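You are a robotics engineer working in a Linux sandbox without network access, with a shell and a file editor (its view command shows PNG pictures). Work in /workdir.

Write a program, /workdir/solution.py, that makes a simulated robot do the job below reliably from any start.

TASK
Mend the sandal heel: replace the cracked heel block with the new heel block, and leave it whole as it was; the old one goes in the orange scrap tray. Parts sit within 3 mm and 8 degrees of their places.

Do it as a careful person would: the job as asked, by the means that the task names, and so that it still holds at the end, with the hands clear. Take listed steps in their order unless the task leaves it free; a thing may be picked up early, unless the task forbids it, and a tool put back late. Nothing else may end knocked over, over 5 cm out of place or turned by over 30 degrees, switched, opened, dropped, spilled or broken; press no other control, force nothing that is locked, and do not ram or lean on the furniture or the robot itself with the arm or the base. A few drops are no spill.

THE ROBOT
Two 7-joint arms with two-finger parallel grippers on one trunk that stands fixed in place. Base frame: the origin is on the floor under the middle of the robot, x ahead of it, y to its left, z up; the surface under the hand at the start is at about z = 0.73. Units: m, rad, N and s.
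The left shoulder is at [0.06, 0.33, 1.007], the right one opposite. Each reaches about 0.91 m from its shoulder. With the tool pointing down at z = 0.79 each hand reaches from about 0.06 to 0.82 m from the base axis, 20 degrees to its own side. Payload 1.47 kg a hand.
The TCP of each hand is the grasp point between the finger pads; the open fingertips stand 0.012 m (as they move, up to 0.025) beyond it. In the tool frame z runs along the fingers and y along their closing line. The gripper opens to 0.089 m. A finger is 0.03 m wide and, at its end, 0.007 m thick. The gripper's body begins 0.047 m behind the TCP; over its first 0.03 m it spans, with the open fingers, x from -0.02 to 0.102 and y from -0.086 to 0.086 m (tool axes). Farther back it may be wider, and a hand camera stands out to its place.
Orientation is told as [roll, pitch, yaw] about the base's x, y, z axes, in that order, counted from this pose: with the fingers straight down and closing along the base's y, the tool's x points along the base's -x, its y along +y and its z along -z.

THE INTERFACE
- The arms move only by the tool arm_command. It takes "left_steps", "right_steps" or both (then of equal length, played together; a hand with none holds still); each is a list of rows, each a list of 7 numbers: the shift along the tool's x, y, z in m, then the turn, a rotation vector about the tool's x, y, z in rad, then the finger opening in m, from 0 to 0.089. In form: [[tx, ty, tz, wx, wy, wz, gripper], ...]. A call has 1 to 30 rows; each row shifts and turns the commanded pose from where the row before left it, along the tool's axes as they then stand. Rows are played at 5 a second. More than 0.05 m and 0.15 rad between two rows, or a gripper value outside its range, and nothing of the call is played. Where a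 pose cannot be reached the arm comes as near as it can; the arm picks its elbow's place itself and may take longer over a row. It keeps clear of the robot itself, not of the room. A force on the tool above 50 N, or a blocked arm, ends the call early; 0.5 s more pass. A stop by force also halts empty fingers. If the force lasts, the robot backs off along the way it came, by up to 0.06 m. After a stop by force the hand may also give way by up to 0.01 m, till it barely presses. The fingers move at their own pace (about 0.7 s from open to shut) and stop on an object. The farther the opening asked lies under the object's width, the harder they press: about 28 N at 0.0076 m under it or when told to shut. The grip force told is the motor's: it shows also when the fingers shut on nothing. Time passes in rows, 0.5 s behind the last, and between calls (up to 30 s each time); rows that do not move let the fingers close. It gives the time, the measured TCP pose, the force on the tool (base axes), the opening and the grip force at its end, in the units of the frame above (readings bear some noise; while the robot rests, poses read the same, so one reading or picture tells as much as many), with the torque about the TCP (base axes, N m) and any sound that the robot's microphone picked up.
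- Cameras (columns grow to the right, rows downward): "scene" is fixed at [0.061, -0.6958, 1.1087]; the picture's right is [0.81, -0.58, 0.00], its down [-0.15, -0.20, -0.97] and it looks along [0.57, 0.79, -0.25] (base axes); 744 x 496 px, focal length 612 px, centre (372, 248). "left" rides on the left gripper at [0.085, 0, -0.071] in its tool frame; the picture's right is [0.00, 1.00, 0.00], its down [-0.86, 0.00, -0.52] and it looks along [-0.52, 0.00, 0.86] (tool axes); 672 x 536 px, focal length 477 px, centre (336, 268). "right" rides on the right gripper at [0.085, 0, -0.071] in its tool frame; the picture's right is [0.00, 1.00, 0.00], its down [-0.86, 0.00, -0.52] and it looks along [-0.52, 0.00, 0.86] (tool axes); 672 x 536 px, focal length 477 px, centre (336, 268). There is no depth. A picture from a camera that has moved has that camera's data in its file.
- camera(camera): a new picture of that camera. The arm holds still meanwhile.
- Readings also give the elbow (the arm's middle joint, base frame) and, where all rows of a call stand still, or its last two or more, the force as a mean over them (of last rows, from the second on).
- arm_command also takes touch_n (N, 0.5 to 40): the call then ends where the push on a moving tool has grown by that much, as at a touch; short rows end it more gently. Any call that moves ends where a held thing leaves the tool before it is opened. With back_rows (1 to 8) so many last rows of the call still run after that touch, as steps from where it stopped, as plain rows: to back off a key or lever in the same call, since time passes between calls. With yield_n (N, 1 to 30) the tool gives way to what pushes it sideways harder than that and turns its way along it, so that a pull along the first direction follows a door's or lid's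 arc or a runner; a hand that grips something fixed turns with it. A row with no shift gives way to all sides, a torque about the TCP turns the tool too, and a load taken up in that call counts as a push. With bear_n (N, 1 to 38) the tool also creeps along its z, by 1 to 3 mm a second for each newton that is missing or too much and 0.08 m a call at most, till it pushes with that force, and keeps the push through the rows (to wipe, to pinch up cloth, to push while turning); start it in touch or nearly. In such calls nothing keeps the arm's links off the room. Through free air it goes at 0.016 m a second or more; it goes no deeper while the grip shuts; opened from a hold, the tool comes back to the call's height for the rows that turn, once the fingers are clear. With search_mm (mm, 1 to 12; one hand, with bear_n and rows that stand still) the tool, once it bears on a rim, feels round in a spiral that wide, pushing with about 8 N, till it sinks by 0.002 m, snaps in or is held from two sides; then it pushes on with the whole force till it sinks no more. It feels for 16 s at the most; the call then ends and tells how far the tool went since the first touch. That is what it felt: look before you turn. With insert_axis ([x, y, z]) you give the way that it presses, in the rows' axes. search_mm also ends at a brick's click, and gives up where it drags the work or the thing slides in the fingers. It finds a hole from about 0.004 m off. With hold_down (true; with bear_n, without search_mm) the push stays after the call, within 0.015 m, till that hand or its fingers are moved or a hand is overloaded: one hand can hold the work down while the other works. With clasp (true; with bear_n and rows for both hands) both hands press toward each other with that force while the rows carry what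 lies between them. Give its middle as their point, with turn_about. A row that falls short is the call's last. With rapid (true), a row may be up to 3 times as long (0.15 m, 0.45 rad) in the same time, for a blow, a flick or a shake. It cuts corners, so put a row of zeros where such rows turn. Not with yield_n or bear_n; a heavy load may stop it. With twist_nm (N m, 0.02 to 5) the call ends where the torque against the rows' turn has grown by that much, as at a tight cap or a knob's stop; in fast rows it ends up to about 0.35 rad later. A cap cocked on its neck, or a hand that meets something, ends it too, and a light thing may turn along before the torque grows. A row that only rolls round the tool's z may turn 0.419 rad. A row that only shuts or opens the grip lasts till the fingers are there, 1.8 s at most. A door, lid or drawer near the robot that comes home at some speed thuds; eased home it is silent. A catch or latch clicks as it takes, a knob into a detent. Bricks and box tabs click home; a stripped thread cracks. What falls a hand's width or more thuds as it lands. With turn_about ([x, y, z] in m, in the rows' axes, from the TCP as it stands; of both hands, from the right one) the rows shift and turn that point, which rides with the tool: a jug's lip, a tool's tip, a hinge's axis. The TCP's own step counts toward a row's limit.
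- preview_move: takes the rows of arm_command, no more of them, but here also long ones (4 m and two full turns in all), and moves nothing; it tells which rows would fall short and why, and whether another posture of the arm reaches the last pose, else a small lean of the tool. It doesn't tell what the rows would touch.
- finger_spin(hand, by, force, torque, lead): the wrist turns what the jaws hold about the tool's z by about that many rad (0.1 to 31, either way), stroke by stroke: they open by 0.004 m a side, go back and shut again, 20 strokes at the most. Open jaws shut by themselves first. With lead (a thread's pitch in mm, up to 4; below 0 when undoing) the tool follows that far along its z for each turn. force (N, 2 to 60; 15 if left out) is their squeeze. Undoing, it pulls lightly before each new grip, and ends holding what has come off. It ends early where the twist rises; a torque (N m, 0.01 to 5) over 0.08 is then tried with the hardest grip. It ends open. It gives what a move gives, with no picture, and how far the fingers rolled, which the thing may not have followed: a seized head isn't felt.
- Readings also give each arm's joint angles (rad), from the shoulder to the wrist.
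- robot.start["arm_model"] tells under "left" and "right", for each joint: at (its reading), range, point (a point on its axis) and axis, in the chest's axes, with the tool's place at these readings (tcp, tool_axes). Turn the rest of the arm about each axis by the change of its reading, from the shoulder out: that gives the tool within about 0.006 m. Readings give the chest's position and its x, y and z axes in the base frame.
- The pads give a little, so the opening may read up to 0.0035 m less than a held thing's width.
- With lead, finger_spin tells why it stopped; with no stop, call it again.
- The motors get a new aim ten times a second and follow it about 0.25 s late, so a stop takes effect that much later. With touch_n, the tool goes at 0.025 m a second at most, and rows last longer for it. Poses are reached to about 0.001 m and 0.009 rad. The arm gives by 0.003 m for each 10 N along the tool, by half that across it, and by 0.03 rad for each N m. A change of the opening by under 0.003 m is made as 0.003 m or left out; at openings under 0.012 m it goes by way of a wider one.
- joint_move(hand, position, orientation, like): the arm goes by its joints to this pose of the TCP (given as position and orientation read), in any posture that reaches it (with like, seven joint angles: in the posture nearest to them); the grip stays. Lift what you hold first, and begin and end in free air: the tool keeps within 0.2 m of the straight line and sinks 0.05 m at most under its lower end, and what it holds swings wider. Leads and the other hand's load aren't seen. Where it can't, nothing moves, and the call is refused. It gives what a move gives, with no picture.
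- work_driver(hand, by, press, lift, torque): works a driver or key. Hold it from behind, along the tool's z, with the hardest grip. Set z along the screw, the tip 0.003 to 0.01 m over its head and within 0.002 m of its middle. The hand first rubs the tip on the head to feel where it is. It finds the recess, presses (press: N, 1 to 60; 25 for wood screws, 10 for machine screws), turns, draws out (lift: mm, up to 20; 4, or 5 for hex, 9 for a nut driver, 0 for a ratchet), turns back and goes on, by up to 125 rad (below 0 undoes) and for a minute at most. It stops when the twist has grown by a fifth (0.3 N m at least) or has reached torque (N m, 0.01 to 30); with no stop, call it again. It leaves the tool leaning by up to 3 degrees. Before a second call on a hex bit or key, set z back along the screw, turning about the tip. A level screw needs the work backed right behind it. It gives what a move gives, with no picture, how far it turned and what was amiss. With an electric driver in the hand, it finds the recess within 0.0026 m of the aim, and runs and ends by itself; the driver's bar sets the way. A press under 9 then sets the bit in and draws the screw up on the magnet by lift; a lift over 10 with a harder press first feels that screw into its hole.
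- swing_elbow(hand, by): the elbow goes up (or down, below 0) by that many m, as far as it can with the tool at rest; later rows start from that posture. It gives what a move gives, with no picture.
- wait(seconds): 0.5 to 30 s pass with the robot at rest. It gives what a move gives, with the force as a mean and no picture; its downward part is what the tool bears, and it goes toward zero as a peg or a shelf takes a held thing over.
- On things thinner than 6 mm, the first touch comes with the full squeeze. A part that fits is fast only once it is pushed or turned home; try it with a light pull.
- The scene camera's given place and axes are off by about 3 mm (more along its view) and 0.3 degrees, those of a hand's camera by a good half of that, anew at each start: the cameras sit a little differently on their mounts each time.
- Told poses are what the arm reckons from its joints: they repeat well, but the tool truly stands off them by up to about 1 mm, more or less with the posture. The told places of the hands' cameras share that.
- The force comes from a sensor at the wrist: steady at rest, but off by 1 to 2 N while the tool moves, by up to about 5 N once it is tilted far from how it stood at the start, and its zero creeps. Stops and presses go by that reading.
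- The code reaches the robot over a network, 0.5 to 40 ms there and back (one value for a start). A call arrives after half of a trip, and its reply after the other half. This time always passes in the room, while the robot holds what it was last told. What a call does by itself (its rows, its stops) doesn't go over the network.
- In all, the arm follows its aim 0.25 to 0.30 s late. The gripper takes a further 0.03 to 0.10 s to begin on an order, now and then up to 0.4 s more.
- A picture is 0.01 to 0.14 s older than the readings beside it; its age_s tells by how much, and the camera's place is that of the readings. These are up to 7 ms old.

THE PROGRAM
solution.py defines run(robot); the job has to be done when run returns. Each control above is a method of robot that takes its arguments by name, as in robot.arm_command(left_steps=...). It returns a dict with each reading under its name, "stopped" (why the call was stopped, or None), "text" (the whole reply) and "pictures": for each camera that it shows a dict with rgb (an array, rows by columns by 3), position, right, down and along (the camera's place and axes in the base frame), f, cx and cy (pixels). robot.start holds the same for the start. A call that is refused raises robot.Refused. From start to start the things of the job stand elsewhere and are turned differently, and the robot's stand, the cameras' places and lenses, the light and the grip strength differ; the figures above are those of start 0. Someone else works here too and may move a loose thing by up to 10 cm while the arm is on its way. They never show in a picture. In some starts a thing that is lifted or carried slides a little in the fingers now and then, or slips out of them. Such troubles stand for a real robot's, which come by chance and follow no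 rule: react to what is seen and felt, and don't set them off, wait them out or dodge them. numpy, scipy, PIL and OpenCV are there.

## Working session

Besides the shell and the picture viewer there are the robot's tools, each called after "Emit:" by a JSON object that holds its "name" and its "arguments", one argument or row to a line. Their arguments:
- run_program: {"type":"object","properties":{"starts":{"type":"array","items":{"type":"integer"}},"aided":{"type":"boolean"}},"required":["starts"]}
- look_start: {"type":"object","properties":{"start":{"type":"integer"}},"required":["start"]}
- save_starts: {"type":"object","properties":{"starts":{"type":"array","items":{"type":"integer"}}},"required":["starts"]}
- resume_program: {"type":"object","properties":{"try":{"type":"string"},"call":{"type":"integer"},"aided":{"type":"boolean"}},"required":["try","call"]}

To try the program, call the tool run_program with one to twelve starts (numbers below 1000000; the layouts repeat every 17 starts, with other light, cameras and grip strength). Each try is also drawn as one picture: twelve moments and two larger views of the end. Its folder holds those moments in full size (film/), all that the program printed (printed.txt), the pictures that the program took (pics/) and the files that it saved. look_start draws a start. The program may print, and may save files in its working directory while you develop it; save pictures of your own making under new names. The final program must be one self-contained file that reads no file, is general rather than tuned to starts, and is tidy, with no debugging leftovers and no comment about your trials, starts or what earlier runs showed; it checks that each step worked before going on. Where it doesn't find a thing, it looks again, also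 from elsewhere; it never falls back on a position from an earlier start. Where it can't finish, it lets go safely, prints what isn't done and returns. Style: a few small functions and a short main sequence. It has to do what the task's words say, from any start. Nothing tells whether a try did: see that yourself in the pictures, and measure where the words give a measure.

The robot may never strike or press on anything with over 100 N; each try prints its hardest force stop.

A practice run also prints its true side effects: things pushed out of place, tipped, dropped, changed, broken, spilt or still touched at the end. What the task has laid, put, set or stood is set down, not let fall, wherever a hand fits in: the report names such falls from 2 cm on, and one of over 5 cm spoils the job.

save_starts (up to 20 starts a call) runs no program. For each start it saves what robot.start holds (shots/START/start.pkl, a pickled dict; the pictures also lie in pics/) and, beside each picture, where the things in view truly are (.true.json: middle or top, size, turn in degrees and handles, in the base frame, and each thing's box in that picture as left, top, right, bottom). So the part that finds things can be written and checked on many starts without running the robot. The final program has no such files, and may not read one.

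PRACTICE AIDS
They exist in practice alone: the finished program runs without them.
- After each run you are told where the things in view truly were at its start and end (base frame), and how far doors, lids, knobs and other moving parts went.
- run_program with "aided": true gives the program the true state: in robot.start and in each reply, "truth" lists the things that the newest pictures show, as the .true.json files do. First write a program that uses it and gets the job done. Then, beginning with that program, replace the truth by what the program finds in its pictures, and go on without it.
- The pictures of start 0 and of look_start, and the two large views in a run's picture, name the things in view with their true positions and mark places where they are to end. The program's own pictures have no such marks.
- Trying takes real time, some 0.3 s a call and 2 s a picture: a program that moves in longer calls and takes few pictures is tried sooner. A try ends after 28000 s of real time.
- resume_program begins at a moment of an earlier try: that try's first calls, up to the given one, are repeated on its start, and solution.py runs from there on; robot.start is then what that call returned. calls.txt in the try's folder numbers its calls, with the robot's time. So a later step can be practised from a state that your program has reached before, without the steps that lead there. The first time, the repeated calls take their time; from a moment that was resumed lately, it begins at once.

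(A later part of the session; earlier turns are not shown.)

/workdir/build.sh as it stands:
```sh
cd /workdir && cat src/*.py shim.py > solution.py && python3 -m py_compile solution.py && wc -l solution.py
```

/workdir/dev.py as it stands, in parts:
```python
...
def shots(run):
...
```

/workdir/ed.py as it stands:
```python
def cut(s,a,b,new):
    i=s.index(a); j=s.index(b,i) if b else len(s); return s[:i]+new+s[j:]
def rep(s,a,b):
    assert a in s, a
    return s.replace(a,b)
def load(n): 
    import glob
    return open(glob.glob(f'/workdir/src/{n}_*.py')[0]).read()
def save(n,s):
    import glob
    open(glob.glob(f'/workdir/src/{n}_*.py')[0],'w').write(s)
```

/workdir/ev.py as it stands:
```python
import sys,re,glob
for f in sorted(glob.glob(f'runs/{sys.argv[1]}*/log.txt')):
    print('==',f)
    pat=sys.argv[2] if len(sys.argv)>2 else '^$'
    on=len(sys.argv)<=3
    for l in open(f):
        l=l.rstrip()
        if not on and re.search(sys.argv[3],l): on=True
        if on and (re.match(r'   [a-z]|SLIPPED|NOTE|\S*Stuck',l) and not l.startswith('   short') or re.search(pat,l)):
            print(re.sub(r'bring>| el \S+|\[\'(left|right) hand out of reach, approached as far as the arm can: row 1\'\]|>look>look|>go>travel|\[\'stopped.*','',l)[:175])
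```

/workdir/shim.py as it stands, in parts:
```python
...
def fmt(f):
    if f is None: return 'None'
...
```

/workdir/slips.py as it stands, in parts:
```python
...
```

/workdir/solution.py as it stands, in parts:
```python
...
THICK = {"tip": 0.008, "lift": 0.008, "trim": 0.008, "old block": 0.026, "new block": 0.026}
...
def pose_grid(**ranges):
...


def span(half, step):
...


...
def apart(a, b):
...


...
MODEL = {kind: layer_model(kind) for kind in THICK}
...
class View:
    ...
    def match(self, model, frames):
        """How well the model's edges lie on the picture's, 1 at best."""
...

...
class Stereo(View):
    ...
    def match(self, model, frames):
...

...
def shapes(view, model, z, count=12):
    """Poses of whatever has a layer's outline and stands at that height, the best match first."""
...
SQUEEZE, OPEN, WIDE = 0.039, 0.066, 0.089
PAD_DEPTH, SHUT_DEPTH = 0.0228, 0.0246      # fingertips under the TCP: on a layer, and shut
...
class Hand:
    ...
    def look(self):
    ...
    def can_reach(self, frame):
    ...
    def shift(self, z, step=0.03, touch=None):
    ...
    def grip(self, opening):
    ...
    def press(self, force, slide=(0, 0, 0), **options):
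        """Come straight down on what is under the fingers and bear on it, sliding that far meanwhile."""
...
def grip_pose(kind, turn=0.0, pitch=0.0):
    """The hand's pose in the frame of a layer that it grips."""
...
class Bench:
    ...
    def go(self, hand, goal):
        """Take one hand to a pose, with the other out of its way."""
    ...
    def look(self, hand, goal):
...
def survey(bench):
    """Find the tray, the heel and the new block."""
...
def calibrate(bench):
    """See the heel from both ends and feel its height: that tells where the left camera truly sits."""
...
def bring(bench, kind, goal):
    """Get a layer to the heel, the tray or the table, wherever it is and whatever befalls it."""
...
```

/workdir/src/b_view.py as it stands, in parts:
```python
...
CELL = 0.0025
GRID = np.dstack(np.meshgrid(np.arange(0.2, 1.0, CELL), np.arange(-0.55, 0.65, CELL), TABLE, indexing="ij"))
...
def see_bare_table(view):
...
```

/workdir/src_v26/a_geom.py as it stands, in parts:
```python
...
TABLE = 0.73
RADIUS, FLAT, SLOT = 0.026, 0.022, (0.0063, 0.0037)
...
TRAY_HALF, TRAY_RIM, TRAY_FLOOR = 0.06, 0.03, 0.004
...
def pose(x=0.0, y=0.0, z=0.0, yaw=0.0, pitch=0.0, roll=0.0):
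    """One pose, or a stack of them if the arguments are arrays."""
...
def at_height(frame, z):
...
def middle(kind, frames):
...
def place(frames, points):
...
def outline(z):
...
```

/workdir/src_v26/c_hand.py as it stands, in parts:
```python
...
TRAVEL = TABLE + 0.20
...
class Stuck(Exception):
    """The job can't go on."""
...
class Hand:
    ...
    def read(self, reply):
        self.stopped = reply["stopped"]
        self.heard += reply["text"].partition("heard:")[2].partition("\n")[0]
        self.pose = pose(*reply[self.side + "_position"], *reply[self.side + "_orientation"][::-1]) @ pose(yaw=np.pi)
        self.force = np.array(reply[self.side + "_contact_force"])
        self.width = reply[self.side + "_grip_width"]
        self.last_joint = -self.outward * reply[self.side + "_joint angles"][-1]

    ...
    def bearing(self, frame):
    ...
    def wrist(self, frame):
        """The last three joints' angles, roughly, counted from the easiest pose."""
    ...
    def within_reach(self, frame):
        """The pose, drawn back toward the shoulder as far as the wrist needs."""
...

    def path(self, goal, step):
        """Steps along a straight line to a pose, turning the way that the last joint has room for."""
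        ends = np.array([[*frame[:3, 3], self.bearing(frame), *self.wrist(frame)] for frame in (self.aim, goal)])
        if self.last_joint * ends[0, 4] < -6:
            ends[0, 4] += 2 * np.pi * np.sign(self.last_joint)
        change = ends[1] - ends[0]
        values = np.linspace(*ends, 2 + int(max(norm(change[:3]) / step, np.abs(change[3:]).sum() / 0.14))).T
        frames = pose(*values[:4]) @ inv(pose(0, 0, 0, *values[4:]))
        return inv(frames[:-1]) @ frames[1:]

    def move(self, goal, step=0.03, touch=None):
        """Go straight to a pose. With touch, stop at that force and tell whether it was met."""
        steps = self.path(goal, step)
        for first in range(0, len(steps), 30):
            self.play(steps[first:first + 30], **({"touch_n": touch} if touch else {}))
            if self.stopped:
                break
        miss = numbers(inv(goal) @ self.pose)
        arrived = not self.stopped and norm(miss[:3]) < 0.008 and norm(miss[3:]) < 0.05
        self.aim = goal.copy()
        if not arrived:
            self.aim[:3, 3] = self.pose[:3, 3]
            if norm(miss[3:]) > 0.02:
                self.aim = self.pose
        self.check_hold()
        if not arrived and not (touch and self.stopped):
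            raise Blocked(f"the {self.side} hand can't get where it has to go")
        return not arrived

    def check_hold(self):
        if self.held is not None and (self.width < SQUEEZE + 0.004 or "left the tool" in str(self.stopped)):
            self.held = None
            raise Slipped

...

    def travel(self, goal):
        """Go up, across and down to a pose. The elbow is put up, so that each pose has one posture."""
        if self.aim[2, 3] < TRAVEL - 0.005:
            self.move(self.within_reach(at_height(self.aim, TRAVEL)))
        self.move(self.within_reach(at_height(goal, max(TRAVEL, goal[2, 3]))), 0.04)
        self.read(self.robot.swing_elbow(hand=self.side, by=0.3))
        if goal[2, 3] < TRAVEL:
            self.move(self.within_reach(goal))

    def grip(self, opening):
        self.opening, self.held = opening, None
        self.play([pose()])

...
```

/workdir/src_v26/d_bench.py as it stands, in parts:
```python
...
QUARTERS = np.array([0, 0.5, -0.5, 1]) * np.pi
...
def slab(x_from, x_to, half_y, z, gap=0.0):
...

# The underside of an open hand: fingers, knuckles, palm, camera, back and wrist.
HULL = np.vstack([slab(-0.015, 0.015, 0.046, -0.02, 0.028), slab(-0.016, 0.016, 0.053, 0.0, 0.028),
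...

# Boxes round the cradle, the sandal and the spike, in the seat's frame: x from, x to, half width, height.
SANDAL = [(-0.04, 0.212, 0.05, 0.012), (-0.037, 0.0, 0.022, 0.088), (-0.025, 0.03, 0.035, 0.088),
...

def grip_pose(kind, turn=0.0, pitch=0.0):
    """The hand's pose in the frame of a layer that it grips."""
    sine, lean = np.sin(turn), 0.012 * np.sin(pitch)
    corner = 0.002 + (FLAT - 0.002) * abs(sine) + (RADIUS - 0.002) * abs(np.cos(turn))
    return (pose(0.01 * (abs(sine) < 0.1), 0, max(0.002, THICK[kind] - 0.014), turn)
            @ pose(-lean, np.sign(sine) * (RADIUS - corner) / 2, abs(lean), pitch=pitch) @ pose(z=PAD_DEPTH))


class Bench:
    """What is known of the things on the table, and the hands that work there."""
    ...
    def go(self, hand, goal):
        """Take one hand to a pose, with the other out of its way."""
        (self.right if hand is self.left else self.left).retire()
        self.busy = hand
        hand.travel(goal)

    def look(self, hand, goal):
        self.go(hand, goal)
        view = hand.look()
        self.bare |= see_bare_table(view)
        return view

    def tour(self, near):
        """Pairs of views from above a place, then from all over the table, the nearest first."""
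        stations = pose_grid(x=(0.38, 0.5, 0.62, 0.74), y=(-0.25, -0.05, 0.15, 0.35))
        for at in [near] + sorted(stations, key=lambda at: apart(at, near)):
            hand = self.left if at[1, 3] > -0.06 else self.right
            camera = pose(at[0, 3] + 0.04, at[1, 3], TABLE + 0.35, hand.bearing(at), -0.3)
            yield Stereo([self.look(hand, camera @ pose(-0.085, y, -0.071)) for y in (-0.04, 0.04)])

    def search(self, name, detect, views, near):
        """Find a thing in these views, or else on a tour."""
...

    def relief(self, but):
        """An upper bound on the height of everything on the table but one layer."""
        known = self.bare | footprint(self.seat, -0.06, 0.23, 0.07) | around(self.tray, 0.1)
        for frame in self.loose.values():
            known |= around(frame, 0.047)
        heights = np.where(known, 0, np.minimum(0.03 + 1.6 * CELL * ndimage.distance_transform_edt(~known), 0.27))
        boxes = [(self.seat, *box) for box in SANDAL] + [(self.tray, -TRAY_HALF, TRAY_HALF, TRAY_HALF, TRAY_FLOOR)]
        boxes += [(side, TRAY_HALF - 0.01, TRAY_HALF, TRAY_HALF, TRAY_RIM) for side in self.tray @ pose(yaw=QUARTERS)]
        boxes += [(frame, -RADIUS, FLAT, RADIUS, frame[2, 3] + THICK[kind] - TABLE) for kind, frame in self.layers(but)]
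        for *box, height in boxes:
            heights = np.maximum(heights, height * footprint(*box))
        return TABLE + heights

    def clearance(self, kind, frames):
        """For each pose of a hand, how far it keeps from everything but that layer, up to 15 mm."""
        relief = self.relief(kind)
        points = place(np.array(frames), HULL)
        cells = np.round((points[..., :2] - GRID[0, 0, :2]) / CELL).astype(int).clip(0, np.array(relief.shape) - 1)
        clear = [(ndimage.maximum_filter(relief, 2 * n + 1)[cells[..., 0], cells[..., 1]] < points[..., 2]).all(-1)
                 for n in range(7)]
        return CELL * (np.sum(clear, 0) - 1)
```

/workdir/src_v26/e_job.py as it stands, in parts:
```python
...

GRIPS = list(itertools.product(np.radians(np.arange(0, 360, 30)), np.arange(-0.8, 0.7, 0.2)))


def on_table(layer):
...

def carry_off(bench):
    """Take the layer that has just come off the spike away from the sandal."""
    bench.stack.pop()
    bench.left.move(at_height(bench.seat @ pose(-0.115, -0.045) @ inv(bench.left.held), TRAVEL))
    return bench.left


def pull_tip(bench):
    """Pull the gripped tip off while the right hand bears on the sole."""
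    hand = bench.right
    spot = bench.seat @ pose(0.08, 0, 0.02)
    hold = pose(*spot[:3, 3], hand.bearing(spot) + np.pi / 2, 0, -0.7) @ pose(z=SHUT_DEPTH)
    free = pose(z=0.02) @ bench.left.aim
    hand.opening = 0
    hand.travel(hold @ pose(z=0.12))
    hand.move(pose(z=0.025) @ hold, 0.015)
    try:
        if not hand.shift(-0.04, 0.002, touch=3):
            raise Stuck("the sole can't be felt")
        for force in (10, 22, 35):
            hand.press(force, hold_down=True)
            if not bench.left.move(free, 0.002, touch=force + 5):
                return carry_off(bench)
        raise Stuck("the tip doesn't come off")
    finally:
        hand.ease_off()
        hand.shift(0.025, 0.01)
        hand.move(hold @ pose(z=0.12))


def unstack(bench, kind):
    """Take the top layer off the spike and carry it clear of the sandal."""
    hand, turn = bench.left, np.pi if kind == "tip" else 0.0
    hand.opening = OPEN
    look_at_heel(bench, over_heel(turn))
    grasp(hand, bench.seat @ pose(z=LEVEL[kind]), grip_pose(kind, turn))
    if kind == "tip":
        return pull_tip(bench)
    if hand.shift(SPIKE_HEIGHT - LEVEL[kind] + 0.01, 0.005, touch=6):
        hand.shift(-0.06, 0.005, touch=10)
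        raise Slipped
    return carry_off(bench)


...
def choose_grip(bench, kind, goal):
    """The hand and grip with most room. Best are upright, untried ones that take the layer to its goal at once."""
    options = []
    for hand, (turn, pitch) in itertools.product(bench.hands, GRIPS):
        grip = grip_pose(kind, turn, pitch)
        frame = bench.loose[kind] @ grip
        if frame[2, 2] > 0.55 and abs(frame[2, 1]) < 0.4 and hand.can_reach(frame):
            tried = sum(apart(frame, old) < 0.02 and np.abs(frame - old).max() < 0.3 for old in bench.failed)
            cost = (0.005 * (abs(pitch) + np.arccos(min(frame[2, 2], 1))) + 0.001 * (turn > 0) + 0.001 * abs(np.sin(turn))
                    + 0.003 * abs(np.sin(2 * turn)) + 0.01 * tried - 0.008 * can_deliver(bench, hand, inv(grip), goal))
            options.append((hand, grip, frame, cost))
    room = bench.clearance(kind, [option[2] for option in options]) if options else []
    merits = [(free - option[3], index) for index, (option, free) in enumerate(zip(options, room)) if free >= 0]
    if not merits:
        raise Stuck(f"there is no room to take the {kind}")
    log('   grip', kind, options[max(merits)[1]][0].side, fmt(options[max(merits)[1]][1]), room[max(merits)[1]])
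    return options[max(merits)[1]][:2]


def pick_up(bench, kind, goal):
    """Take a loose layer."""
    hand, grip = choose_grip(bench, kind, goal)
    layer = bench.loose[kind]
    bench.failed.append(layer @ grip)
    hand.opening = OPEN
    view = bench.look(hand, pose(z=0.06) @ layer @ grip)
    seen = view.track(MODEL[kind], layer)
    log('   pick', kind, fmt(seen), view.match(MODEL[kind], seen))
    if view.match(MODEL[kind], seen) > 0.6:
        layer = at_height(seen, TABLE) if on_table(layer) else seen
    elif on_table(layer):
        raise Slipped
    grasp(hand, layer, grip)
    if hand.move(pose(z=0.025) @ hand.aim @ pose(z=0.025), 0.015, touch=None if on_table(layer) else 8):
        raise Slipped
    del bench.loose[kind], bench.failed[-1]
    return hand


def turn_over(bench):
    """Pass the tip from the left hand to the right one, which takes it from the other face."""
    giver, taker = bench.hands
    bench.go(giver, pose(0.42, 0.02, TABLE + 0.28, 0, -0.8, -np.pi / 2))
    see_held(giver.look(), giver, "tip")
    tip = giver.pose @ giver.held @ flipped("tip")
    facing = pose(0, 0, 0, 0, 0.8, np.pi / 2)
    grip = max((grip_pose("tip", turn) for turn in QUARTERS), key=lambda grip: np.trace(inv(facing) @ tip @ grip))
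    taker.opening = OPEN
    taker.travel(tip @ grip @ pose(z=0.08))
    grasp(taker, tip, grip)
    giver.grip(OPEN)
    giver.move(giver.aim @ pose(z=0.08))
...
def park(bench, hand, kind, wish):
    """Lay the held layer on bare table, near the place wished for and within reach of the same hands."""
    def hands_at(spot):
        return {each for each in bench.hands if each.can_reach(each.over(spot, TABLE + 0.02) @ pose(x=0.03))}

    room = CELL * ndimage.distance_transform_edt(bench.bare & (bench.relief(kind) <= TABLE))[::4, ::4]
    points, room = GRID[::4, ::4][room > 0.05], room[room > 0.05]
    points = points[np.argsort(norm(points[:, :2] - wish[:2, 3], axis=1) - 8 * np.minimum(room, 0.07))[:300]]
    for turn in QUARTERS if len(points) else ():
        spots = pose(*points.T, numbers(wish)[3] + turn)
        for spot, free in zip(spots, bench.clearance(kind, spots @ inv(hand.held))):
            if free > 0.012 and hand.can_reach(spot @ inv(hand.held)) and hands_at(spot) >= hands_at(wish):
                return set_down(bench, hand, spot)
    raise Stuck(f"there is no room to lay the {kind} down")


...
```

```bash
cd /workdir && r=$(ls runs | tail -1 | cut -c1-3); python3 sum.py $r; python3 slips.py $r | cut -c1-150
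```

```text
s100: pop15 SLIP-old new(.79)37,22,9,-0,[-0.3 .91] tri(.89)17,7,-0,[0.1 .90] lif(.81)12,12,5,0,[0.8 .89] tip(.56)2,[0.6 .96] snap32 top0.1
s101: pop15 new(.82)36,19,2,[-0.1 .90] tri(.89)11,-1,[-0.3 .90] lif(.78)11,11,6,-1,[-0.1 .89] tip(.76)0,[0.6 .97] snap20 top-0.2
s102: pop15 new(.88)36,20,5,0,[0.1 .91] tri(.89)9,-0,[0.6 .90] lif(.82)11,-0,[0.0 .89] tip(.74)1,[0.8 .97] snap20 top0.0
s104: pop15 new(.89)42,32,20,9,-0,[-0.2 .91] tri(.91)11,-0,[0.3 .91] lif(.76)4,0,[0.6 .90] tip(.65)0,[1.2 .96] snap32 top0.3
s107: pop15 SLIP-old new(.85)37,23,8,0,[-0.1 .90] tri(.91)12,0,[0.4 .88] lif(.79)5,-0,[1.1 .89] tip(.69)6,6,6,6,6,6,6,6,6, tip(.79)2,[1.3 .97] snap32 top-0.1
s109: pop15 new(.84)37,22,8,0,[0.3 .90] tri(.92)12,0,[0.5 .89] lif(.78)3,-1,[-0.5 .87] tip(.59)2,[1.8 .97] snap26 top-0.5
s110: pop15 new(.90)37,22,6,-0,[-0.2 .90] tri(.89)13,-1,[-1.2 .90] lif(.83)11,4,-1,[-0.7 .90] tip(.68)1,[1.3 .97] snap20 top-0.1
s111: pop15 new(.86)36,18,1,[-0.5 .88] tri(.90)9,-0,[0.5 .89] lif(.81)3,0,[0.3 .88] tip(.71)2,2,[1.6 .97] snap26 top-0.3
s114: pop15 new(.81)36,20,5,-0,[0.0 .90] tri(.90)12,-1,[-0.2 .90] lif(.72)4,-0,[-0.5 .88] tip(.67)2,[0.9 .97] snap32 top-0.1
s115: pop15 SLIP-old new(.84)36,20,3,0,[0.1 .91] tri(.89)11,-0,[0.3 .90] SLIP-lift lif(.76)2,0,[0.9 .88] tip(.68)1,[0.5 .96] snap26 top0.0
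s116: pop15 SLIP-tip <run_path>.Stuck: there is no room to take the tip
s118: pop15 new(.83)34,17,0,[0.2 .88] SLIP-trim tri(.88)9,0,[0.8 .89] lif(.79)3,-0,[0.6 .88] tip(.74)1,[1.6 .96] snap26 top0.0
== 027_start100 SLIPPED old block Slipped()
   122 t190 R pick_up>grasp>settle>move 1  [0.4327, -0.0037, 0.765] F [0.0, -0.3, 0.3] w 0.0659  
   123 t191 R pick_up>grasp>grip 1  [0.4327, -0.0037, 0.765] F [0.0, -0.3, 0.3] w 0.0393  
   -> 130 crac[371,-48,743]/4/0
== 027_start107 SLIPPED old block Slipped()
   127 t193 R pick_up>grasp>grip 1  [0.4329, -0.0008, 0.7649] F [-0.1, 0.1, 0.1] w 0.0518  
   128 t195 R pick_up>move 4  [0.4334, -0.0005, 0.8151] F [0.0, 0.2, -0.3] w 0.0392 STOP:stopped in row 4 (right hand): the held thing left the tool; 
   -> 135 crac[429,-39,743]/-46/0
== 027_start115 SLIPPED old block Slipped()
   105 t159 L unstack>shift>move 12 {'touch_n': 6} [0.6584, 0.1713, 0.9099] F [-0.1, -0.1, -0.6] w 0.0521  
   106 t160 L unstack>carry_off>move 5  [0.6141, 0.2858, 0.9306] F [0.2, 0.1, 0.1] w 0.0391 STOP:stopped in row 5 (left hand): the held thing left the
   -> 110 crac[574,291,756]/37/90
== 027_start115 SLIPPED lift Slipped()
   238 t347 L pick_up>move 4  [0.3998, 0.2498, 0.8053] F [0.2, 0.0, -0.1] w 0.0437  
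   239 t347 L line_up>look_at_heel>look>go>travel>move 5  [0.4, 0.2498, 0.807] F [-0.3, -0.1, 0.0] w 0.0391 STOP:stopped in row 1 (left hand): the hel
   -> 244 lift[394,252,734]/-89/0
== 027_start116 SLIPPED tip Slipped()
   45 t78 R park>set_down>go>retire>travel 0 {'hand': 'right', 'by': 0.3} [0.4002, -0.4196, 0.9993] F [0.2, 0.0, 0.3] w 0.0  ['right hand out of reach
   46 t80 L park>set_down>go>travel>move 4  [0.45, 0.3001, 0.9295] F [-0.1, 0.3, 0.2] w 0.0393  
   -> 50 tip[602,280,743]/178/160
== 027_start118 SLIPPED trim Slipped()
   203 t284 L pick_up>grasp>settle>move 1  [0.4514, 0.2512, 0.7543] F [-0.4, -0.1, 0.0] w 0.0664  
   204 t285 L pick_up>grasp>grip 1  [0.4515, 0.2512, 0.7547] F [-0.6, -0.2, 0.8] w 0.0392  
   -> 209 trim[369,220,734]/-90/0
```

```bash
cd /workdir && python3 ev.py 027_start116 'pull_tip|carry|find_fallen.*look' | cut -c1-165 | grep -v "swing\|'by'"; python3 - <<'E'
from dev import *
S=[s for s in shots(f'runs/027_start116') if 'tour' in s['who']]
a=np.hstack([np.array(Image.open(s['file']+'.png').convert('RGB')) for s in S[:2]])
Image.fromarray(a).save('o.png')
E
```

```text
== runs/027_start116/log.txt
   calib [610.1 231.1 817.8 | -90.1 -0.0 0.0] [ 0.0008 -0.0001 -0.0003]
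   seat 4 [610.1 230.9 818.0 | -90.1 -0.0 0.0] 0.8900400324300386
34 t58 R unstack>pull_tip>travel>move 14  [0.5402, 0.0887, 0.95] [0.7, -0.004, -0.853] F [0.3, 0.3, 0.2] w 0.0 j7 -1.248
36 t61 R unstack>pull_tip>move 7  [0.5989, 0.1394, 0.8826] [0.703, -0.005, -0.854] F [0.1, -0.3, 0.4] w 0.0 j7 -1.162
37 t63 R unstack>pull_tip>shift>move 21 {'touch_n': 3} [0.5993, 0.1398, 0.8699] [0.705, -0.005, -0.852] F [0.2, 0.5, 0.8] w 0.0 j7 -1.145 STOP:stopped in row 9 (righ
38 t66 R unstack>pull_tip>press 8 {'bear_n': 10, 'hold_down': True} [0.5999, 0.1423, 0.8679] [0.721, -0.009, -0.852] F [-0.6, 0.6, 9.4] w 0.0 j7 -1.127
39 t68 L unstack>pull_tip>move 11 {'touch_n': 15} [0.6096, 0.2212, 0.9049] [-0.003, -0.003, -1.572] F [0.1, 0.4, 0.0] w 0.052 j7 1.71  ['heard: pop']
40 t70 L unstack>pull_tip>carry_off>move 5  [0.5653, 0.3361, 0.9292] [-0.002, -0.005, -1.572] F [0.1, -0.1, 0.2] w 0.052 j7 1.517
41 t70 R unstack>pull_tip>ease_off>press 8 {'bear_n': 1} [0.5999, 0.1427, 0.8678] [0.722, -0.009, -0.85] F [-0.1, 0.5, 1.0] w 0.0 j7 -1.126 STOP:stopped in row 1 (le
42 t72 R unstack>pull_tip>shift>move 3  [0.6002, 0.1434, 0.8923] [0.721, -0.009, -0.85] F [0.3, 0.1, 0.3] w 0.0 j7 -1.154
43 t74 R unstack>pull_tip>move 4  [0.5395, 0.0905, 0.9479] [0.702, 0.002, -0.852] F [0.3, 0.1, 0.4] w 0.0 j7 -1.23
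SLIPPED tip Slipped()
48 t85 L find_fallen>tour>look>move 15  [0.4275, 0.2649, 0.9869] [0.004, 0.297, 3.065] F [-0.1, 0.3, -0.2] w 0.066 j7 0.333
50 PIC left locate>find_fallen>tour new [497,208,743]/-99/0 trim[610,233,848]/-90/0 lift[610,233,856]/-90/0 tip[602,280,743]/178/160 crac[610,233,831]/-90/0 last[610
51 t87 L find_fallen>tour>look>move 4  [0.4333, 0.3448, 0.9865] [0.005, 0.297, 3.066] F [-0.1, 0.2, 0.1] w 0.066 j7 0.15
53 PIC left locate>find_fallen>tour new [497,208,743]/-99/0 trim[610,233,848]/-90/0 lift[610,233,856]/-90/0 tip[602,280,743]/178/160 crac[610,233,831]/-90/0 last[610
   sighting tip 0.93 [237.6 326.7 775.3 | -70.8 -21.6 46.0]
54 t92 L find_fallen>tour>look>move 3  [0.4825, 0.3069, 0.9866] [0.003, 0.293, -3.093] F [0.0, -0.2, 0.1] w 0.066 j7 0.255
56 PIC left locate>find_fallen>tour new [497,208,743]/-99/0 trim[610,233,848]/-90/0 lift[610,233,856]/-90/0 tip[602,280,743]/178/160 crac[610,233,831]/-90/0 last[610
57 t95 L find_fallen>tour>look>move 4  [0.4782, 0.3871, 0.9862] [0.005, 0.293, -3.094] F [-0.4, 0.2, -0.2] w 0.066 j7 0.049
59 PIC left locate>find_fallen>tour new [497,208,743]/-99/0 trim[610,233,848]/-90/0 lift[610,233,856]/-90/0 tip[602,280,743]/178/160 crac[610,233,831]/-90/0 last[610
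   sighting tip 1.75 [599.0 280.9 742.0 | 177.2 -0.0 0.0]
<run_path>.Stuck: there is no room to take the tip
```

View /workdir/o.png

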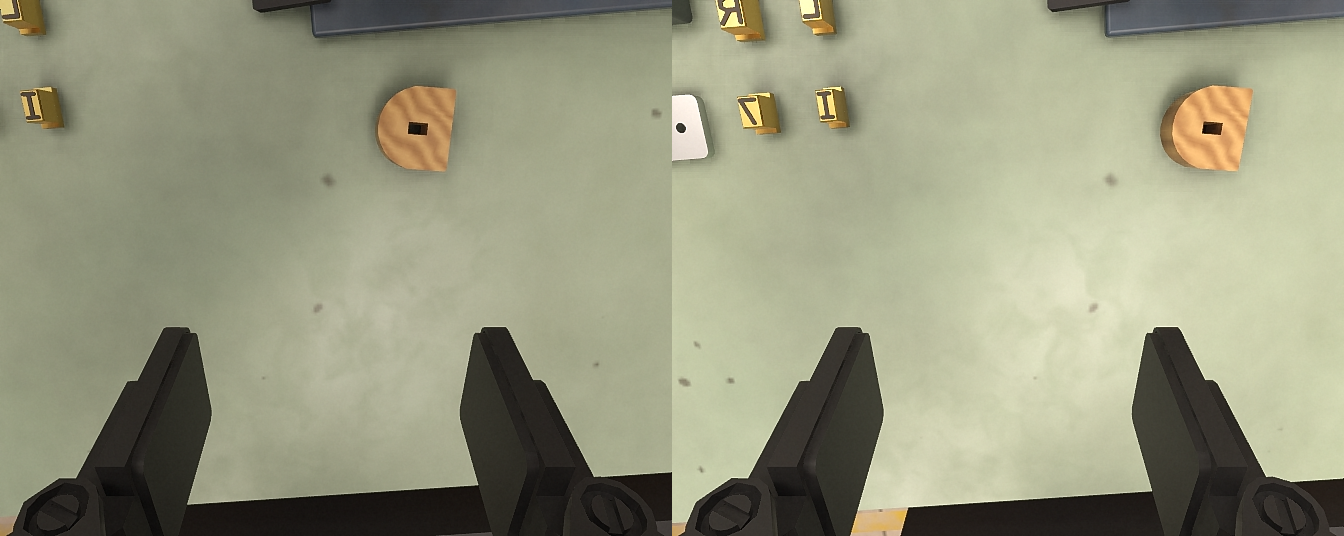

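```bash
cd /workdir && cat > t18.py <<'E'
from dev import *
import types
def log(*a): pass
import dev; dev.log=log
def mkbench(run,seat,loose={},n=99):
    s=pickle.load(open('shots/0/start.pkl','rb')); b=Bench(types.SimpleNamespace(start=s))
    for sh in list(shots(run))[:n]: b.bare|=see_bare_table(sh['view']())
    b.seat=seat; b.tray=at_height(pose(-.04,-.327)@seat,TABLE+TRAY_FLOOR); b.loose=dict(loose); b.stack=['old block','trim','lift']
    return b
if __name__=='__main__':
  for run,seat in (('runs/027_start116',pose(.61,.232,.818,-np.pi/2)),('runs/027_start111',pose(.71,.182,.818,-np.pi/2))):
    b=mkbench(run,seat,{'new block':pose(.497,.208,TABLE,-1.7) if '116' in run else pose(.4,-.3,TABLE)})
    rng=np.random.default_rng(1); base=at_height(seat,TABLE)
    for side,(ex,ey,out) in dict(rear=(-.04,None,np.pi),near=(None,-.05,-np.pi/2),far=(None,.05,np.pi/2)).items():
      for mode,(d,z,t) in dict(lean=(.007,.013,.35),beside=(.027,.004,0),on=(-.008,.016,0)).items():
        ok=0;N=12;t0=time.time()
        for i in range(N):
            e=pose(ex if ex else rng.uniform(-.03,.08),ey if ey else rng.uniform(-.04,.04),0,out)
            b.loose['tip']=base@e@pose(d,0,z,0,t)@pose(0,0,-.004,rng.uniform(0,6.28))
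            try: choose_grip(b,'tip','table'); ok+=1
            except Stuck: pass
        print(run[-3:],side,mode,ok,'/',N,'%.2fs'%((time.time()-t0)/N))
E
ulimit -v 3000000; timeout 500 python3 t18.py; python3 - <<'E'
from dev import *
S=[s for s in shots(f'runs/027_start116') if 'tour' in s['who']]
a=Image.open(S[3]['file']+'.png').convert('RGB')
import glob
b=Image.open(sorted(glob.glob('runs/027_start116/film/*'))[-1]).convert('RGB'); print(b.size)
o=Image.new('RGB',(672+b.size[0],max(536,b.size[1]))); o.paste(a,(0,0)); o.paste(b,(672,0)); o.save('o.png')
E
```

```text
116 rear lean 12 / 12 0.11s
116 rear beside 12 / 12 0.11s
116 rear on 2 / 12 0.11s
116 near lean 5 / 12 0.11s
116 near beside 5 / 12 0.11s
116 near on 1 / 12 0.11s
116 far lean 10 / 12 0.09s
116 far beside 7 / 12 0.10s
116 far on 2 / 12 0.10s
111 rear lean 6 / 12 0.10s
111 rear beside 11 / 12 0.10s
111 rear on 0 / 12 0.10s
111 near lean 6 / 12 0.12s
111 near beside 12 / 12 0.11s
111 near on 1 / 12 0.11s
111 far lean 0 / 12 0.09s
111 far beside 0 / 12 0.10s
111 far on 0 / 12 0.11s
(640, 400)
```

View /workdir/o.png

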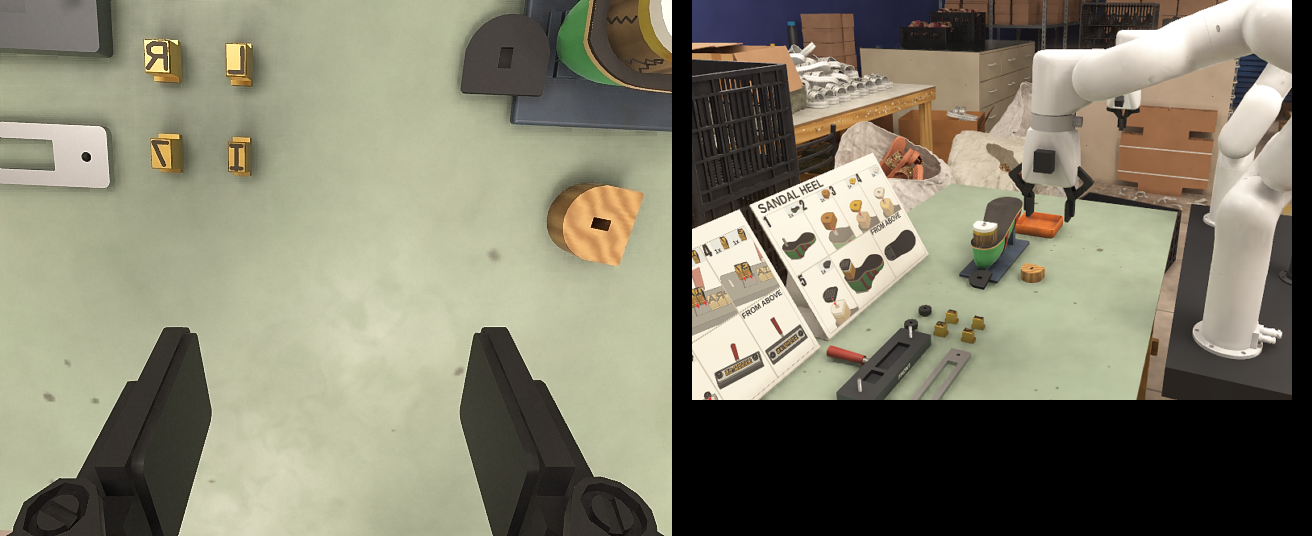

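```bash
cd /workdir && cat > exp_drag.py <<'E'
def _run(robot):
    bench=Bench(robot); survey(bench); calibrate(bench); L=bench.left
    log('   calib', fmt(bench.seat), bench.left.eye_shift)
    for kind in ('new block','tip','lift','trim'):
        if kind in bench.stack: bring(bench,kind,'table')
        for lean,spin,way in ((0.0,0,0.0),(0.6,np.pi/2,np.pi),(0.6,np.pi,np.pi)):
            lay=bench.loose[kind]
            at=pose(*lay[:2,3],TABLE+THICK[kind],way)
            g=at@pose(0.004,pitch=lean)@pose(z=SHUT_DEPTH,yaw=spin)
            L.opening=0
            bench.go(L,pose(z=0.025)@g)
            L.shift(-0.03,0.002,touch=2)
            L.press(4,at[:3,0]*0.025)
            L.shift(0.05); L.grip(OPEN)
            v=bench.look(L,pose(z=.08)@lay@grip_pose(kind,0 if L.can_reach(lay@grip_pose(kind)) else np.pi))
            f=min([f for f in shapes(v,MODEL[kind],TABLE,4) if v.match(MODEL[kind],f)>.6],key=lambda f:apart(f,lay))
            log('NOTE',kind,lean,round(spin,1),fmt(inv(at)@f@inv(lay)@at))
            bench.loose[kind]=f
E
cat src/*.py shim.py exp_drag.py > solution.py
```

```text
(no output)
```

Emit:
{"name": "run_program", "arguments": {
  "starts": [114],
  "aided": true
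}}

```text
start 114: the program ran to its end; ended at 401 s after 247 calls; force stops 0; side effects: none; picture: runs/028_start114/film.png
truly, at the start (base frame, m): new heel block middle [0.475, 0.172, 0.743], turned 63.0 degrees; heel trim middle [0.66, 0.182, 0.848], turned -90.0 degrees; heel lift middle [0.66, 0.182, 0.856], turned -90.0 degrees; heel tip middle [0.66, 0.182, 0.865], turned -90.0 degrees; cracked heel block middle [0.66, 0.182, 0.831], turned -90.0 degrees; orange scrap tray top [0.62, -0.145, 0.734], turned -90.0 degrees; lasted sandal middle [0.66, 0.092, 0.804], turned -90.0 degrees; letter i slug middle [0.58, 0.405, 0.742], turned -90.0 degrees; figure seven slug middle [0.58, 0.455, 0.742], turned -90.0 degrees
truly, at the end (base frame, m): new heel block middle [0.474, 0.173, 0.743], turned 58.0 degrees; heel trim middle [0.476, 0.372, 0.734], turned -90.0 degrees; heel lift middle [0.386, 0.261, 0.734], turned -90.0 degrees; heel tip middle [0.501, 0.273, 0.734], turned -90.0 degrees; letter i slug middle [0.58, 0.405, 0.742], turned -90.0 degrees; figure seven slug middle [0.58, 0.455, 0.742], turned -90.0 degrees; letter l slug middle [0.64, 0.405, 0.742], turned -90.0 degrees; letter r slug middle [0.64, 0.455, 0.742], turned -90.0 degrees; thumb nut middle [0.705, 0.4, 0.738], turned 180.0 degrees; thumb nut middle [0.705, 0.46, 0.738], turned 180.0 degrees; keeper plate middle [0.575, 0.597, 0.734], turned -90.0 degrees; lasted sandal middle [0.66, 0.093, 0.804], turned -90.0 degrees; type holder middle [0.721, 0.597, 0.753], turned -90.0 degrees; heeling cradle middle [0.66, 0.095, 0.777], turned -90.0 degrees; heel leaflet middle [0.924, 0.352, 0.863], turned -88.0 degrees; scrap tray middle [0.62, -0.145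, 0.745], turned -90.0 degrees
```

```bash
cd /workdir && r=$(ls runs | tail -1 | cut -c1-3); python3 ev.py $r 'L press' | grep "NOTE\|press"
```

```text
30 t53 L press 8 {'bear_n': 4} [0.5063, 0.174, 0.7802] [0.004, 0.0, 3.138] F [-1.4, -0.8, 4.2] w 0.0 j7 0.347
NOTE new block 0.0 0 [23.1 -0.2 0.0 | -0.3 -0.0 0.0]
43 t76 L press 8 {'bear_n': 4} [0.4577, 0.175, 0.7783] [-0.604, -0.002, 1.571] F [0.1, 0.2, 3.8] w 0.0 j7 0.805
NOTE new block 0.6 1.6 [23.7 0.2 0.0 | -0.2 -0.0 0.0]
56 t100 L press 8 {'bear_n': 4} [0.4327, 0.175, 0.7816] [-0.002, 0.595, 3.14] F [0.7, -0.1, -0.4] w 0.0 j7 2.344
NOTE new block 0.6 3.1 [1.7 -0.4 0.0 | -4.6 -0.0 0.0]
98 t166 L press 8 {'bear_n': 4} [0.5301, 0.2701, 0.763] [-0.007, -0.002, -3.14] F [-3.0, 0.2, 7.2] w 0.0 j7 0.11
NOTE tip 0.0 0 [12.9 0.8 0.0 | -0.0 -0.0 0.0]
111 t186 L press 8 {'bear_n': 4} [0.4727, 0.2719, 0.7618] [-0.608, 0.002, 1.569] F [3.2, -0.6, 3.9] w 0.0 j7 -0.749
NOTE tip 0.6 1.6 [13.5 -0.2 0.0 | -0.1 -0.0 0.0]
124 t207 L press 8 {'bear_n': 4} [0.4544, 0.2707, 0.7609] [0.0, 0.595, 3.138] F [-0.2, -0.3, 0.2] w 0.0 j7 0.752
NOTE tip 0.6 3.1 [-0.5 0.4 -0.0 | -0.3 -0.0 0.0]
156 t256 L press 8 {'bear_n': 4} [0.4285, 0.2593, 0.762] [0.002, -0.005, -3.138] F [-2.6, -0.1, 4.7] w 0.0 j7 0.169
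NOTE lift 0.0 0 [9.6 -0.3 0.0 | -0.1 -0.0 0.0]
169 t277 L press 8 {'bear_n': 4} [0.3677, 0.2589, 0.7603] [-0.609, 0.0, 1.571] F [2.4, -0.1, 3.2] w 0.0 j7 1.258
NOTE lift 0.6 1.6 [17.2 -0.1 -0.0 | 0.1 -0.0 0.0]
182 t299 L press 8 {'bear_n': 4} [0.349, 0.2599, 0.7653] [-0.003, 0.593, 3.136] F [0.7, -0.3, 0.2] w 0.0 j7 2.538
NOTE lift 0.6 3.1 [6.8 -0.4 0.0 | 0.1 -0.0 0.0]
214 t348 L press 8 {'bear_n': 4} [0.5288, 0.3709, 0.7621] [0.002, 0.004, -3.14] F [-0.4, -0.5, 4.3] w 0.0 j7 -0.297
NOTE trim 0.0 0 [24.8 0.2 0.0 | 0.0 -0.0 0.0]
227 t369 L press 8 {'bear_n': 4} [0.4815, 0.371, 0.761] [-0.606, 0.0, 1.569] F [1.7, -1.2, 4.4] w 0.0 j7 -2.087
NOTE trim 0.6 1.6 [24.4 -0.1 0.0 | 0.2 -0.0 0.0]
240 t391 L press 8 {'bear_n': 4} [0.4561, 0.3706, 0.7664] [0.002, 0.595, 3.142] F [1.5, -0.5, 2.7] w 0.0 j7 0.74
NOTE trim 0.6 3.1 [24.8 0.3 -0.0 | 0.1 -0.0 0.0]
```

```bash
cd /workdir && cat > t19.py <<'E'
import re,glob
seen=set()
for f in sorted(glob.glob('runs/*/log.txt')):
    if f[5:8] in('016','017','024'): continue
    t0=None;prev=None
    L=open(f).read().split('\n')
    for i,l in enumerate(L):
        m=re.match(r'(\d+) t(\d+) ([LR]) (\S+) .*?\[([-\d.]+), ([-\d.]+), ([-\d.]+)\].* w ([\d.]+)',l)
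        if not m: continue
        t=int(m[2]);w=float(m[8])
        if m[4].endswith('grip'): 
            t0=t if 0.043<w<0.056 else None; hand=m[3]; who=m[4]; continue
        if t0 is not None and ((m[3]==hand and w<0.043) or 'left the tool' in l):
            k=next((x.split()[1] for x in L[i:] if x.startswith('SLIPPED')),'?')
            key={'old':'crac','new':'new '}.get(k,k); r=None
            for x in L[i:]:
                r=re.search(re.escape(key)+r'\[[^\]]*\]/-?\d+/\d+',x)
                if r: break
            print(f.split('/')[1],k,'unstack' if 'unstack' in who else 'pick',m[4][-32:],[round(float(m[j])*1000) for j in(5,6,7)],'->',r and r[0]); t0=None
E
python3 t19.py; ls runs/*/log.txt | wc -l
```

```text
010_start9 old pick bring>pick_up>shift>move [459, -2, 815] -> crac[444,-1,743]/-1/0
010_start9 lift pick bring>mount>look>go>travel>move [657, 187, 929] -> lift[617,175,734]/-111/0
011_start0 new pick ount>line_up>look>go>travel>move [476, -34, 930] -> new [442,-51,744]/-11/3
011_start12 old unstack bring>park>go>travel>move [470, 10, 929] -> crac[506,33,743]/59/180
011_start12 new pick ount>line_up>look>go>travel>move [518, 188, 931] -> new [513,195,743]/93/1
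011_start16 trim pick ount>line_up>look>go>travel>move [550, 350, 905] -> trim[553,323,734]/-153/0
011_start7 new pick bring>pick_up>shift>move [591, 255, 815] -> new [595,248,743]/71/0
014_start14 old unstack bring>unstack>shift>move [610, 221, 878] -> crac[609,233,831]/-90/0
014_start14 trim pick ount>line_up>look>go>travel>move [451, 110, 882] -> trim[451,124,734]/-89/0
015_start16 new pick bring>pick_up>shift>move [656, 306, 814] -> new [654,304,743]/-47/0
019_start17 lift unstack ing>park>set_down>go>travel>move [450, -10, 931] -> lift[444,-19,734]/-80/0
019_start17 old pick bring>pick_up>move [367, 249, 815] -> crac[365,263,743]/-1/0
019_start18 old unstack bring>unstack>carry_off>move [666, 286, 930] -> crac[700,230,752]/90/156
019_start21 tip unstack ing>park>set_down>go>travel>move [498, 250, 930] -> tip[639,227,744]/-167/22
023_start17 new pick look_at_heel>look>go>travel>move [463, -19, 930] -> new [491,31,743]/-67/180
023_start23 old pick bring>pick_up>move [430, 2, 815] -> crac[419,14,743]/22/0
023_start23 new pick bring>pick_up>move [606, 238, 816] -> new [598,241,743]/-57/0
027_start107 old pick bring>pick_up>move [433, 0, 815] -> crac[429,-39,743]/-46/0
027_start115 old unstack bring>unstack>carry_off>move [614, 286, 931] -> crac[574,291,756]/37/90
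027_start115 lift pick look_at_heel>look>go>travel>move [400, 250, 807] -> lift[394,252,734]/-89/0
027_start116 tip unstack >unstack>pull_tip>ease_off>press [600, 143, 868] -> tip[602,280,743]/178/160
85
```

```bash
cd /workdir && python3 - <<'E'
from ed import *
s=load('c')
s=cut(s,"    def path(self","        for first in range",'''    def path(self, start, goal, step):
        """Poses along a straight line, turning the way that the last joint has room for."""
        ends = np.array([[*frame[:3, 3], self.bearing(frame), *self.wrist(frame)] for frame in (start, goal)])
        if start is self.aim and self.last_joint * ends[0, 4] < -6:
            ends[0, 4] += 2 * np.pi * np.sign(self.last_joint)
        change = ends[1] - ends[0]
        values = np.linspace(*ends, 2 + int(max(norm(change[:3]) / step, np.abs(change[3:]).sum() / 0.14))).T
        return pose(*values[:4]) @ inv(pose(0, 0, 0, *values[4:]))

    def move(self, goal, step=0.03, touch=None, via=()):
        """Go straight to a pose. With touch, stop at that force and tell whether it was met."""
        legs = [self.path(*ends, step) for ends in itertools.pairwise([self.aim, *via, goal])]
        steps = np.vstack([inv(leg[:-1]) @ leg[1:] for leg in legs])
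''')
s=rep(s,'''        self.check_hold()
        if not arrived and not''','''        self.check_hold()
        if self.dropped:                    # by the other hand
            return self.move(goal, step, touch)
        if not arrived and not''')
s=rep(s,'''or "left the tool" in str(self.stopped)):''','''or self.dropped):''')
s=rep(s,'''        self.heard +=''','''        self.dropped = "left the tool" in str(self.stopped)
        self.heard +=''')
s=cut(s,"    def travel(","    def grip(",'''    def raise_elbow(self):
        """So each pose has one posture, and the arm errs alike each time."""
        self.read(self.robot.swing_elbow(hand=self.side, by=0.3))
        self.check_hold()

    def travel(self, goal):
        """Go up, across and down to a pose."""
        if self.aim[2, 3] < TRAVEL - 0.005:
            self.move(self.within_reach(at_height(self.aim, TRAVEL)))
        self.move(self.within_reach(at_height(goal, max(TRAVEL, goal[2, 3]))), 0.04)
        self.raise_elbow()
        if goal[2, 3] < TRAVEL:
            self.move(self.within_reach(goal))

''')
save('c',s)

s=load('d')
s=cut(s,"# The underside of an open hand","# Boxes round",'''def hull(opening):
    """The underside of a hand: fingers, knuckles, palm, camera, back and wrist."""
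    half, gap = opening / 2, 0.42 * opening
    return np.vstack([slab(-0.015, 0.015, half + 0.013, -0.02, gap), slab(-0.016, 0.016, half + 0.02, 0.0, gap),
                      slab(-0.016, 0.016, half + 0.027, 0.025), slab(-0.01, 0.01, half + 0.038, 0.043),
                      slab(-0.01, 0.01, half + 0.047, 0.058), slab(-0.022, 0.038, 0.055, 0.045),
                      slab(0.04, 0.11, 0.022, 0.06), slab(0.1, 0.115, 0.022, 0.1), slab(-0.056, -0.02, 0.02, 0.08),
                      slab(-0.06, 0.06, 0.06, 0.13), slab(-0.12, 0.12, 0.1, 0.2)])


''')
s=rep(s,"def grip_pose(",'''def under(chart, points):
    """What a chart of the table tells for these points."""
    cells = np.round((points[..., :2] - GRID[0, 0, :2]) / CELL).astype(int).clip(0, np.array(chart.shape) - 1)
    return chart[cells[..., 0], cells[..., 1]]


def grip_pose(''')
s=rep(s,'''        self.busy = hand
        hand.travel(goal)
''','''        self.busy = hand
        if hand.held is None or goal[2, 3] > TRAVEL:
            hand.travel(goal)
        else:
            self.carry(hand, goal)

    def carry(self, hand, goal):
        """Take a loaded hand to a pose, no higher than the things in the way demand."""
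        frames = hand.path(hand.aim, goal, 0.02)
        points = place(frames, np.vstack([hull(OPEN), place(hand.held, outline(0)[:, 0])]))
        floor = np.maximum(ndimage.maximum_filter(self.relief(), 21), TABLE + 0.015) + 0.02
        heights = frames[:, 2, 3] + (under(floor, points) - points[..., 2]).max(-1)
        via = [hand.within_reach(at_height(frame, min(z, TRAVEL))) for frame, z in zip(frames, heights)]
        hand.move(hand.within_reach(goal), via=via)
        hand.raise_elbow()
''')
s=rep(s,"def relief(self, but):","def relief(self, but=None):")
s=cut(s,"    def clearance(",None,'''    def room(self, kind):
        """A chart of how far the table is bare all round, but for that layer."""
        return CELL * ndimage.distance_transform_edt(self.bare & (self.relief(kind) <= TABLE))

    def clearance(self, kind, frames, opening=OPEN):
        """For each pose of a hand, how far it keeps from everything but that layer, up to 15 mm."""
        relief, points = self.relief(kind), place(np.reshape(frames, (-1, 4, 4)), hull(opening))
        clear = [(under(ndimage.maximum_filter(relief, 2 * n + 1), points) < points[..., 2]).all(-1) for n in range(7)]
        return CELL * (np.sum(clear, 0) - 1)
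''')
save('d',s)

s=load('e')
s=cut(s,"def carry_off(","def pull_tip(","")
s=rep(s,'''                return carry_off(bench)
''','''                return
''')
s=rep(s,'''"""Take the top layer off the spike and carry it clear of the sandal."""''','''"""Take the top layer off the spike."""''')
s=rep(s,'''        return pull_tip(bench)
    if hand.shift(''','''        pull_tip(bench)
    elif hand.shift(''')
s=rep(s,'''    return carry_off(bench)
''','''    bench.stack.pop()
    return hand
''')
s=cut(s,"    room = bench.clearance(kind, [option[2]","    hand.opening = OPEN\n    view = bench.look(hand, pose(z=0.06)",'''    room = bench.clearance(kind, [option[2] for option in options])
    merits = [(free - option[3], index) for index, (option, free) in enumerate(zip(options, room)) if free >= 0]
    log('   grip', kind, merits and (options[max(merits)[1]][0].side, fmt(options[max(merits)[1]][1]), float(room[max(merits)[1]])))
    return options[max(merits)[1]][:2] if merits else (None, None)


def choose_drag(bench, kind):
    """A hand, its pose with shut fingers on a layer, and the way from there to the most open table."""
    layer, room = bench.loose[kind], bench.room(kind)
    top = middle(kind, layer) + (0, 0, min(RADIUS, THICK[kind] / 2 / max(layer[2, 2], 0.01)))
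    ways = pose(*top, np.radians(np.arange(0, 360, 15)))
    leans = np.vstack(pose(0.012, pitch=[0.0, 0.25, 0.5, 0.75])[:, None] @ pose(z=SHUT_DEPTH, yaw=QUARTERS))
    for way in ways[np.argsort(-under(room, place(ways, np.array([(0.04, 0, 0), (0.08, 0, 0)]))).sum(1))[:10]]:
        clear = bench.clearance(kind, way @ leans, 0)
        for index, hand in itertools.product(np.argsort(-clear, kind="stable"), bench.hands):
            if clear[index] >= 0 and all(hand.can_reach(way @ pose(x) @ leans[index]) for x in (0, DRAG)):
                return hand, way @ leans[index], way[:3, 0]
    raise Stuck(f"there is no room to take the {kind}")


def draw_out(bench, kind):
    """Slide a layer that can't be gripped where it lies out into the open."""
    hand, frame, way = choose_drag(bench, kind)
    log('   drag', kind, hand.side, fmt(frame), way)
    hand.opening = 0
    bench.go(hand, pose(z=0.01) @ frame @ pose(z=0.04))
    if not hand.move(pose(z=0.01) @ frame, 0.005, touch=4):
        hand.shift(-0.02, 0.002, touch=3)
    hand.press(3)
    hand.press(3, DRAG * way)
    hand.move(hand.aim @ pose(z=0.04))


def pick_up(bench, kind, goal):
    """Take a loose layer."""
    layer = bench.loose[kind]
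    hand, grip = choose_grip(bench, kind, goal)
    awkward = layer[2, 3] < TABLE + 0.04 and sum(apart(layer, old) < 0.04 for old in bench.failed) >= 3
    if hand is None or awkward:
        bench.failed.clear()
        draw_out(bench, kind)
        raise Slipped
    bench.failed.append(layer @ grip)
''')
s=rep(s,"np.arange(-0.8, 0.7, 0.2)))\n","np.arange(-0.8, 0.7, 0.2)))\nDRAG = 0.045\n")
s=rep(s,"room = CELL * ndimage.distance_transform_edt(bench.bare & (bench.relief(kind) <= TABLE))[::4, ::4]","room = bench.room(kind)[::4, ::4]")
save('e',s)
E
./build.sh
sed -i 's/try: choose_grip(b,.tip.,.table.); ok+=1/try:\n                if choose_grip(b,"tip","table")[0]: ok+=100\n                else: choose_drag(b,"tip"); ok+=1/' t18.py; ulimit -v 3000000; timeout 500 python3 t18.py
```

```text
1138 solution.py
116 rear lean 1200 / 12 0.10s
116 rear beside 1200 / 12 0.10s
116 rear on 210 / 12 0.19s
116 near lean 507 / 12 0.16s
116 near beside 503 / 12 0.30s
116 near on 111 / 12 0.31s
116 far lean 1002 / 12 0.12s
116 far beside 705 / 12 0.22s
116 far on 203 / 12 0.42s
111 rear lean 606 / 12 0.21s
111 rear beside 1101 / 12 0.13s
111 rear on 11 / 12 0.39s
111 near lean 606 / 12 0.16s
111 near beside 1200 / 12 0.11s
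111 near on 111 / 12 0.18s
111 far lean 0 / 12 0.61s
111 far beside 2 / 12 0.59s
111 far on 2 / 12 0.62s
```

```bash
cd /workdir && python3 - <<'E'
from ed import *
s=load('e')
s=cut(s,"    leans = np.vstack(pose(0.012","    raise Stuck(f\"there is no room to take",'''    leans = pose_grid(pitch=span(0.8, 0.2), roll=span(0.4, 0.2))[..., None, :, :] @ pose(z=SHUT_DEPTH, yaw=QUARTERS)
    for way in ways[np.argsort(-under(room, place(ways, np.array([(0.04, 0, 0), (0.08, 0, 0)]))).sum(1))[:10]]:
        frames = way @ pose(0.012) @ leans.reshape(-1, 4, 4)
        clear = bench.clearance(kind, frames, 0)
        for index, hand in itertools.product(np.argsort(-clear - 0.01 * frames[:, 2, 2]), bench.hands):
            if clear[index] >= 0 and all(hand.can_reach(pose(*x * way[:3, 0]) @ frames[index]) for x in (0, DRAG)):
                return hand, frames[index], way[:3, 0]
''')
save('e',s)
E
./build.sh; ulimit -v 3000000; timeout 500 python3 t18.py | grep "far\|near b"
cat > exp_slip.py <<'E'
_go=Bench.go; _done=set(); _rng=None
def go(bench,hand,goal):
    global _rng
    L=bench.left
    if _rng is None: _rng=np.random.default_rng(int(L.robot.start['left_position'][0]*1e4+L.robot.start['left_position'][1]*1e5))
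    if hand.held is not None and hand is L and apart(L.pose,bench.seat)<0.03 and L.pose[2,3]>0.85 and len(bench.stack) not in _done:
        _done.add(len(bench.stack))
        a=_rng.choice([np.pi,-np.pi/2,np.pi/2],p=[.4,.4,.2]); r=_rng.uniform(.064,.07)
        g=bench.seat@pose(r*np.cos(a),r*np.sin(a),_rng.uniform(0.02,0.05))@inv(L.held)
        _go(bench,L,pose(z=.03)@g); log('NOTE drop',np.round((inv(bench.seat)@L.pose@L.held)[:2,3]*1000))
        L.grip(0.058); L.grip(SQUEEZE); raise Slipped
    _go(bench,hand,goal)
Bench.go=go
E
cat src/*.py shim.py exp_slip.py > solution.py
```

```text
1139 solution.py
116 near beside 504 / 12 0.51s
116 far lean 1002 / 12 0.13s
116 far beside 705 / 12 0.18s
116 far on 207 / 12 0.55s
111 near beside 1200 / 12 0.11s
111 far lean 5 / 12 0.84s
111 far beside 4 / 12 0.91s
111 far on 2 / 12 1.22s
```

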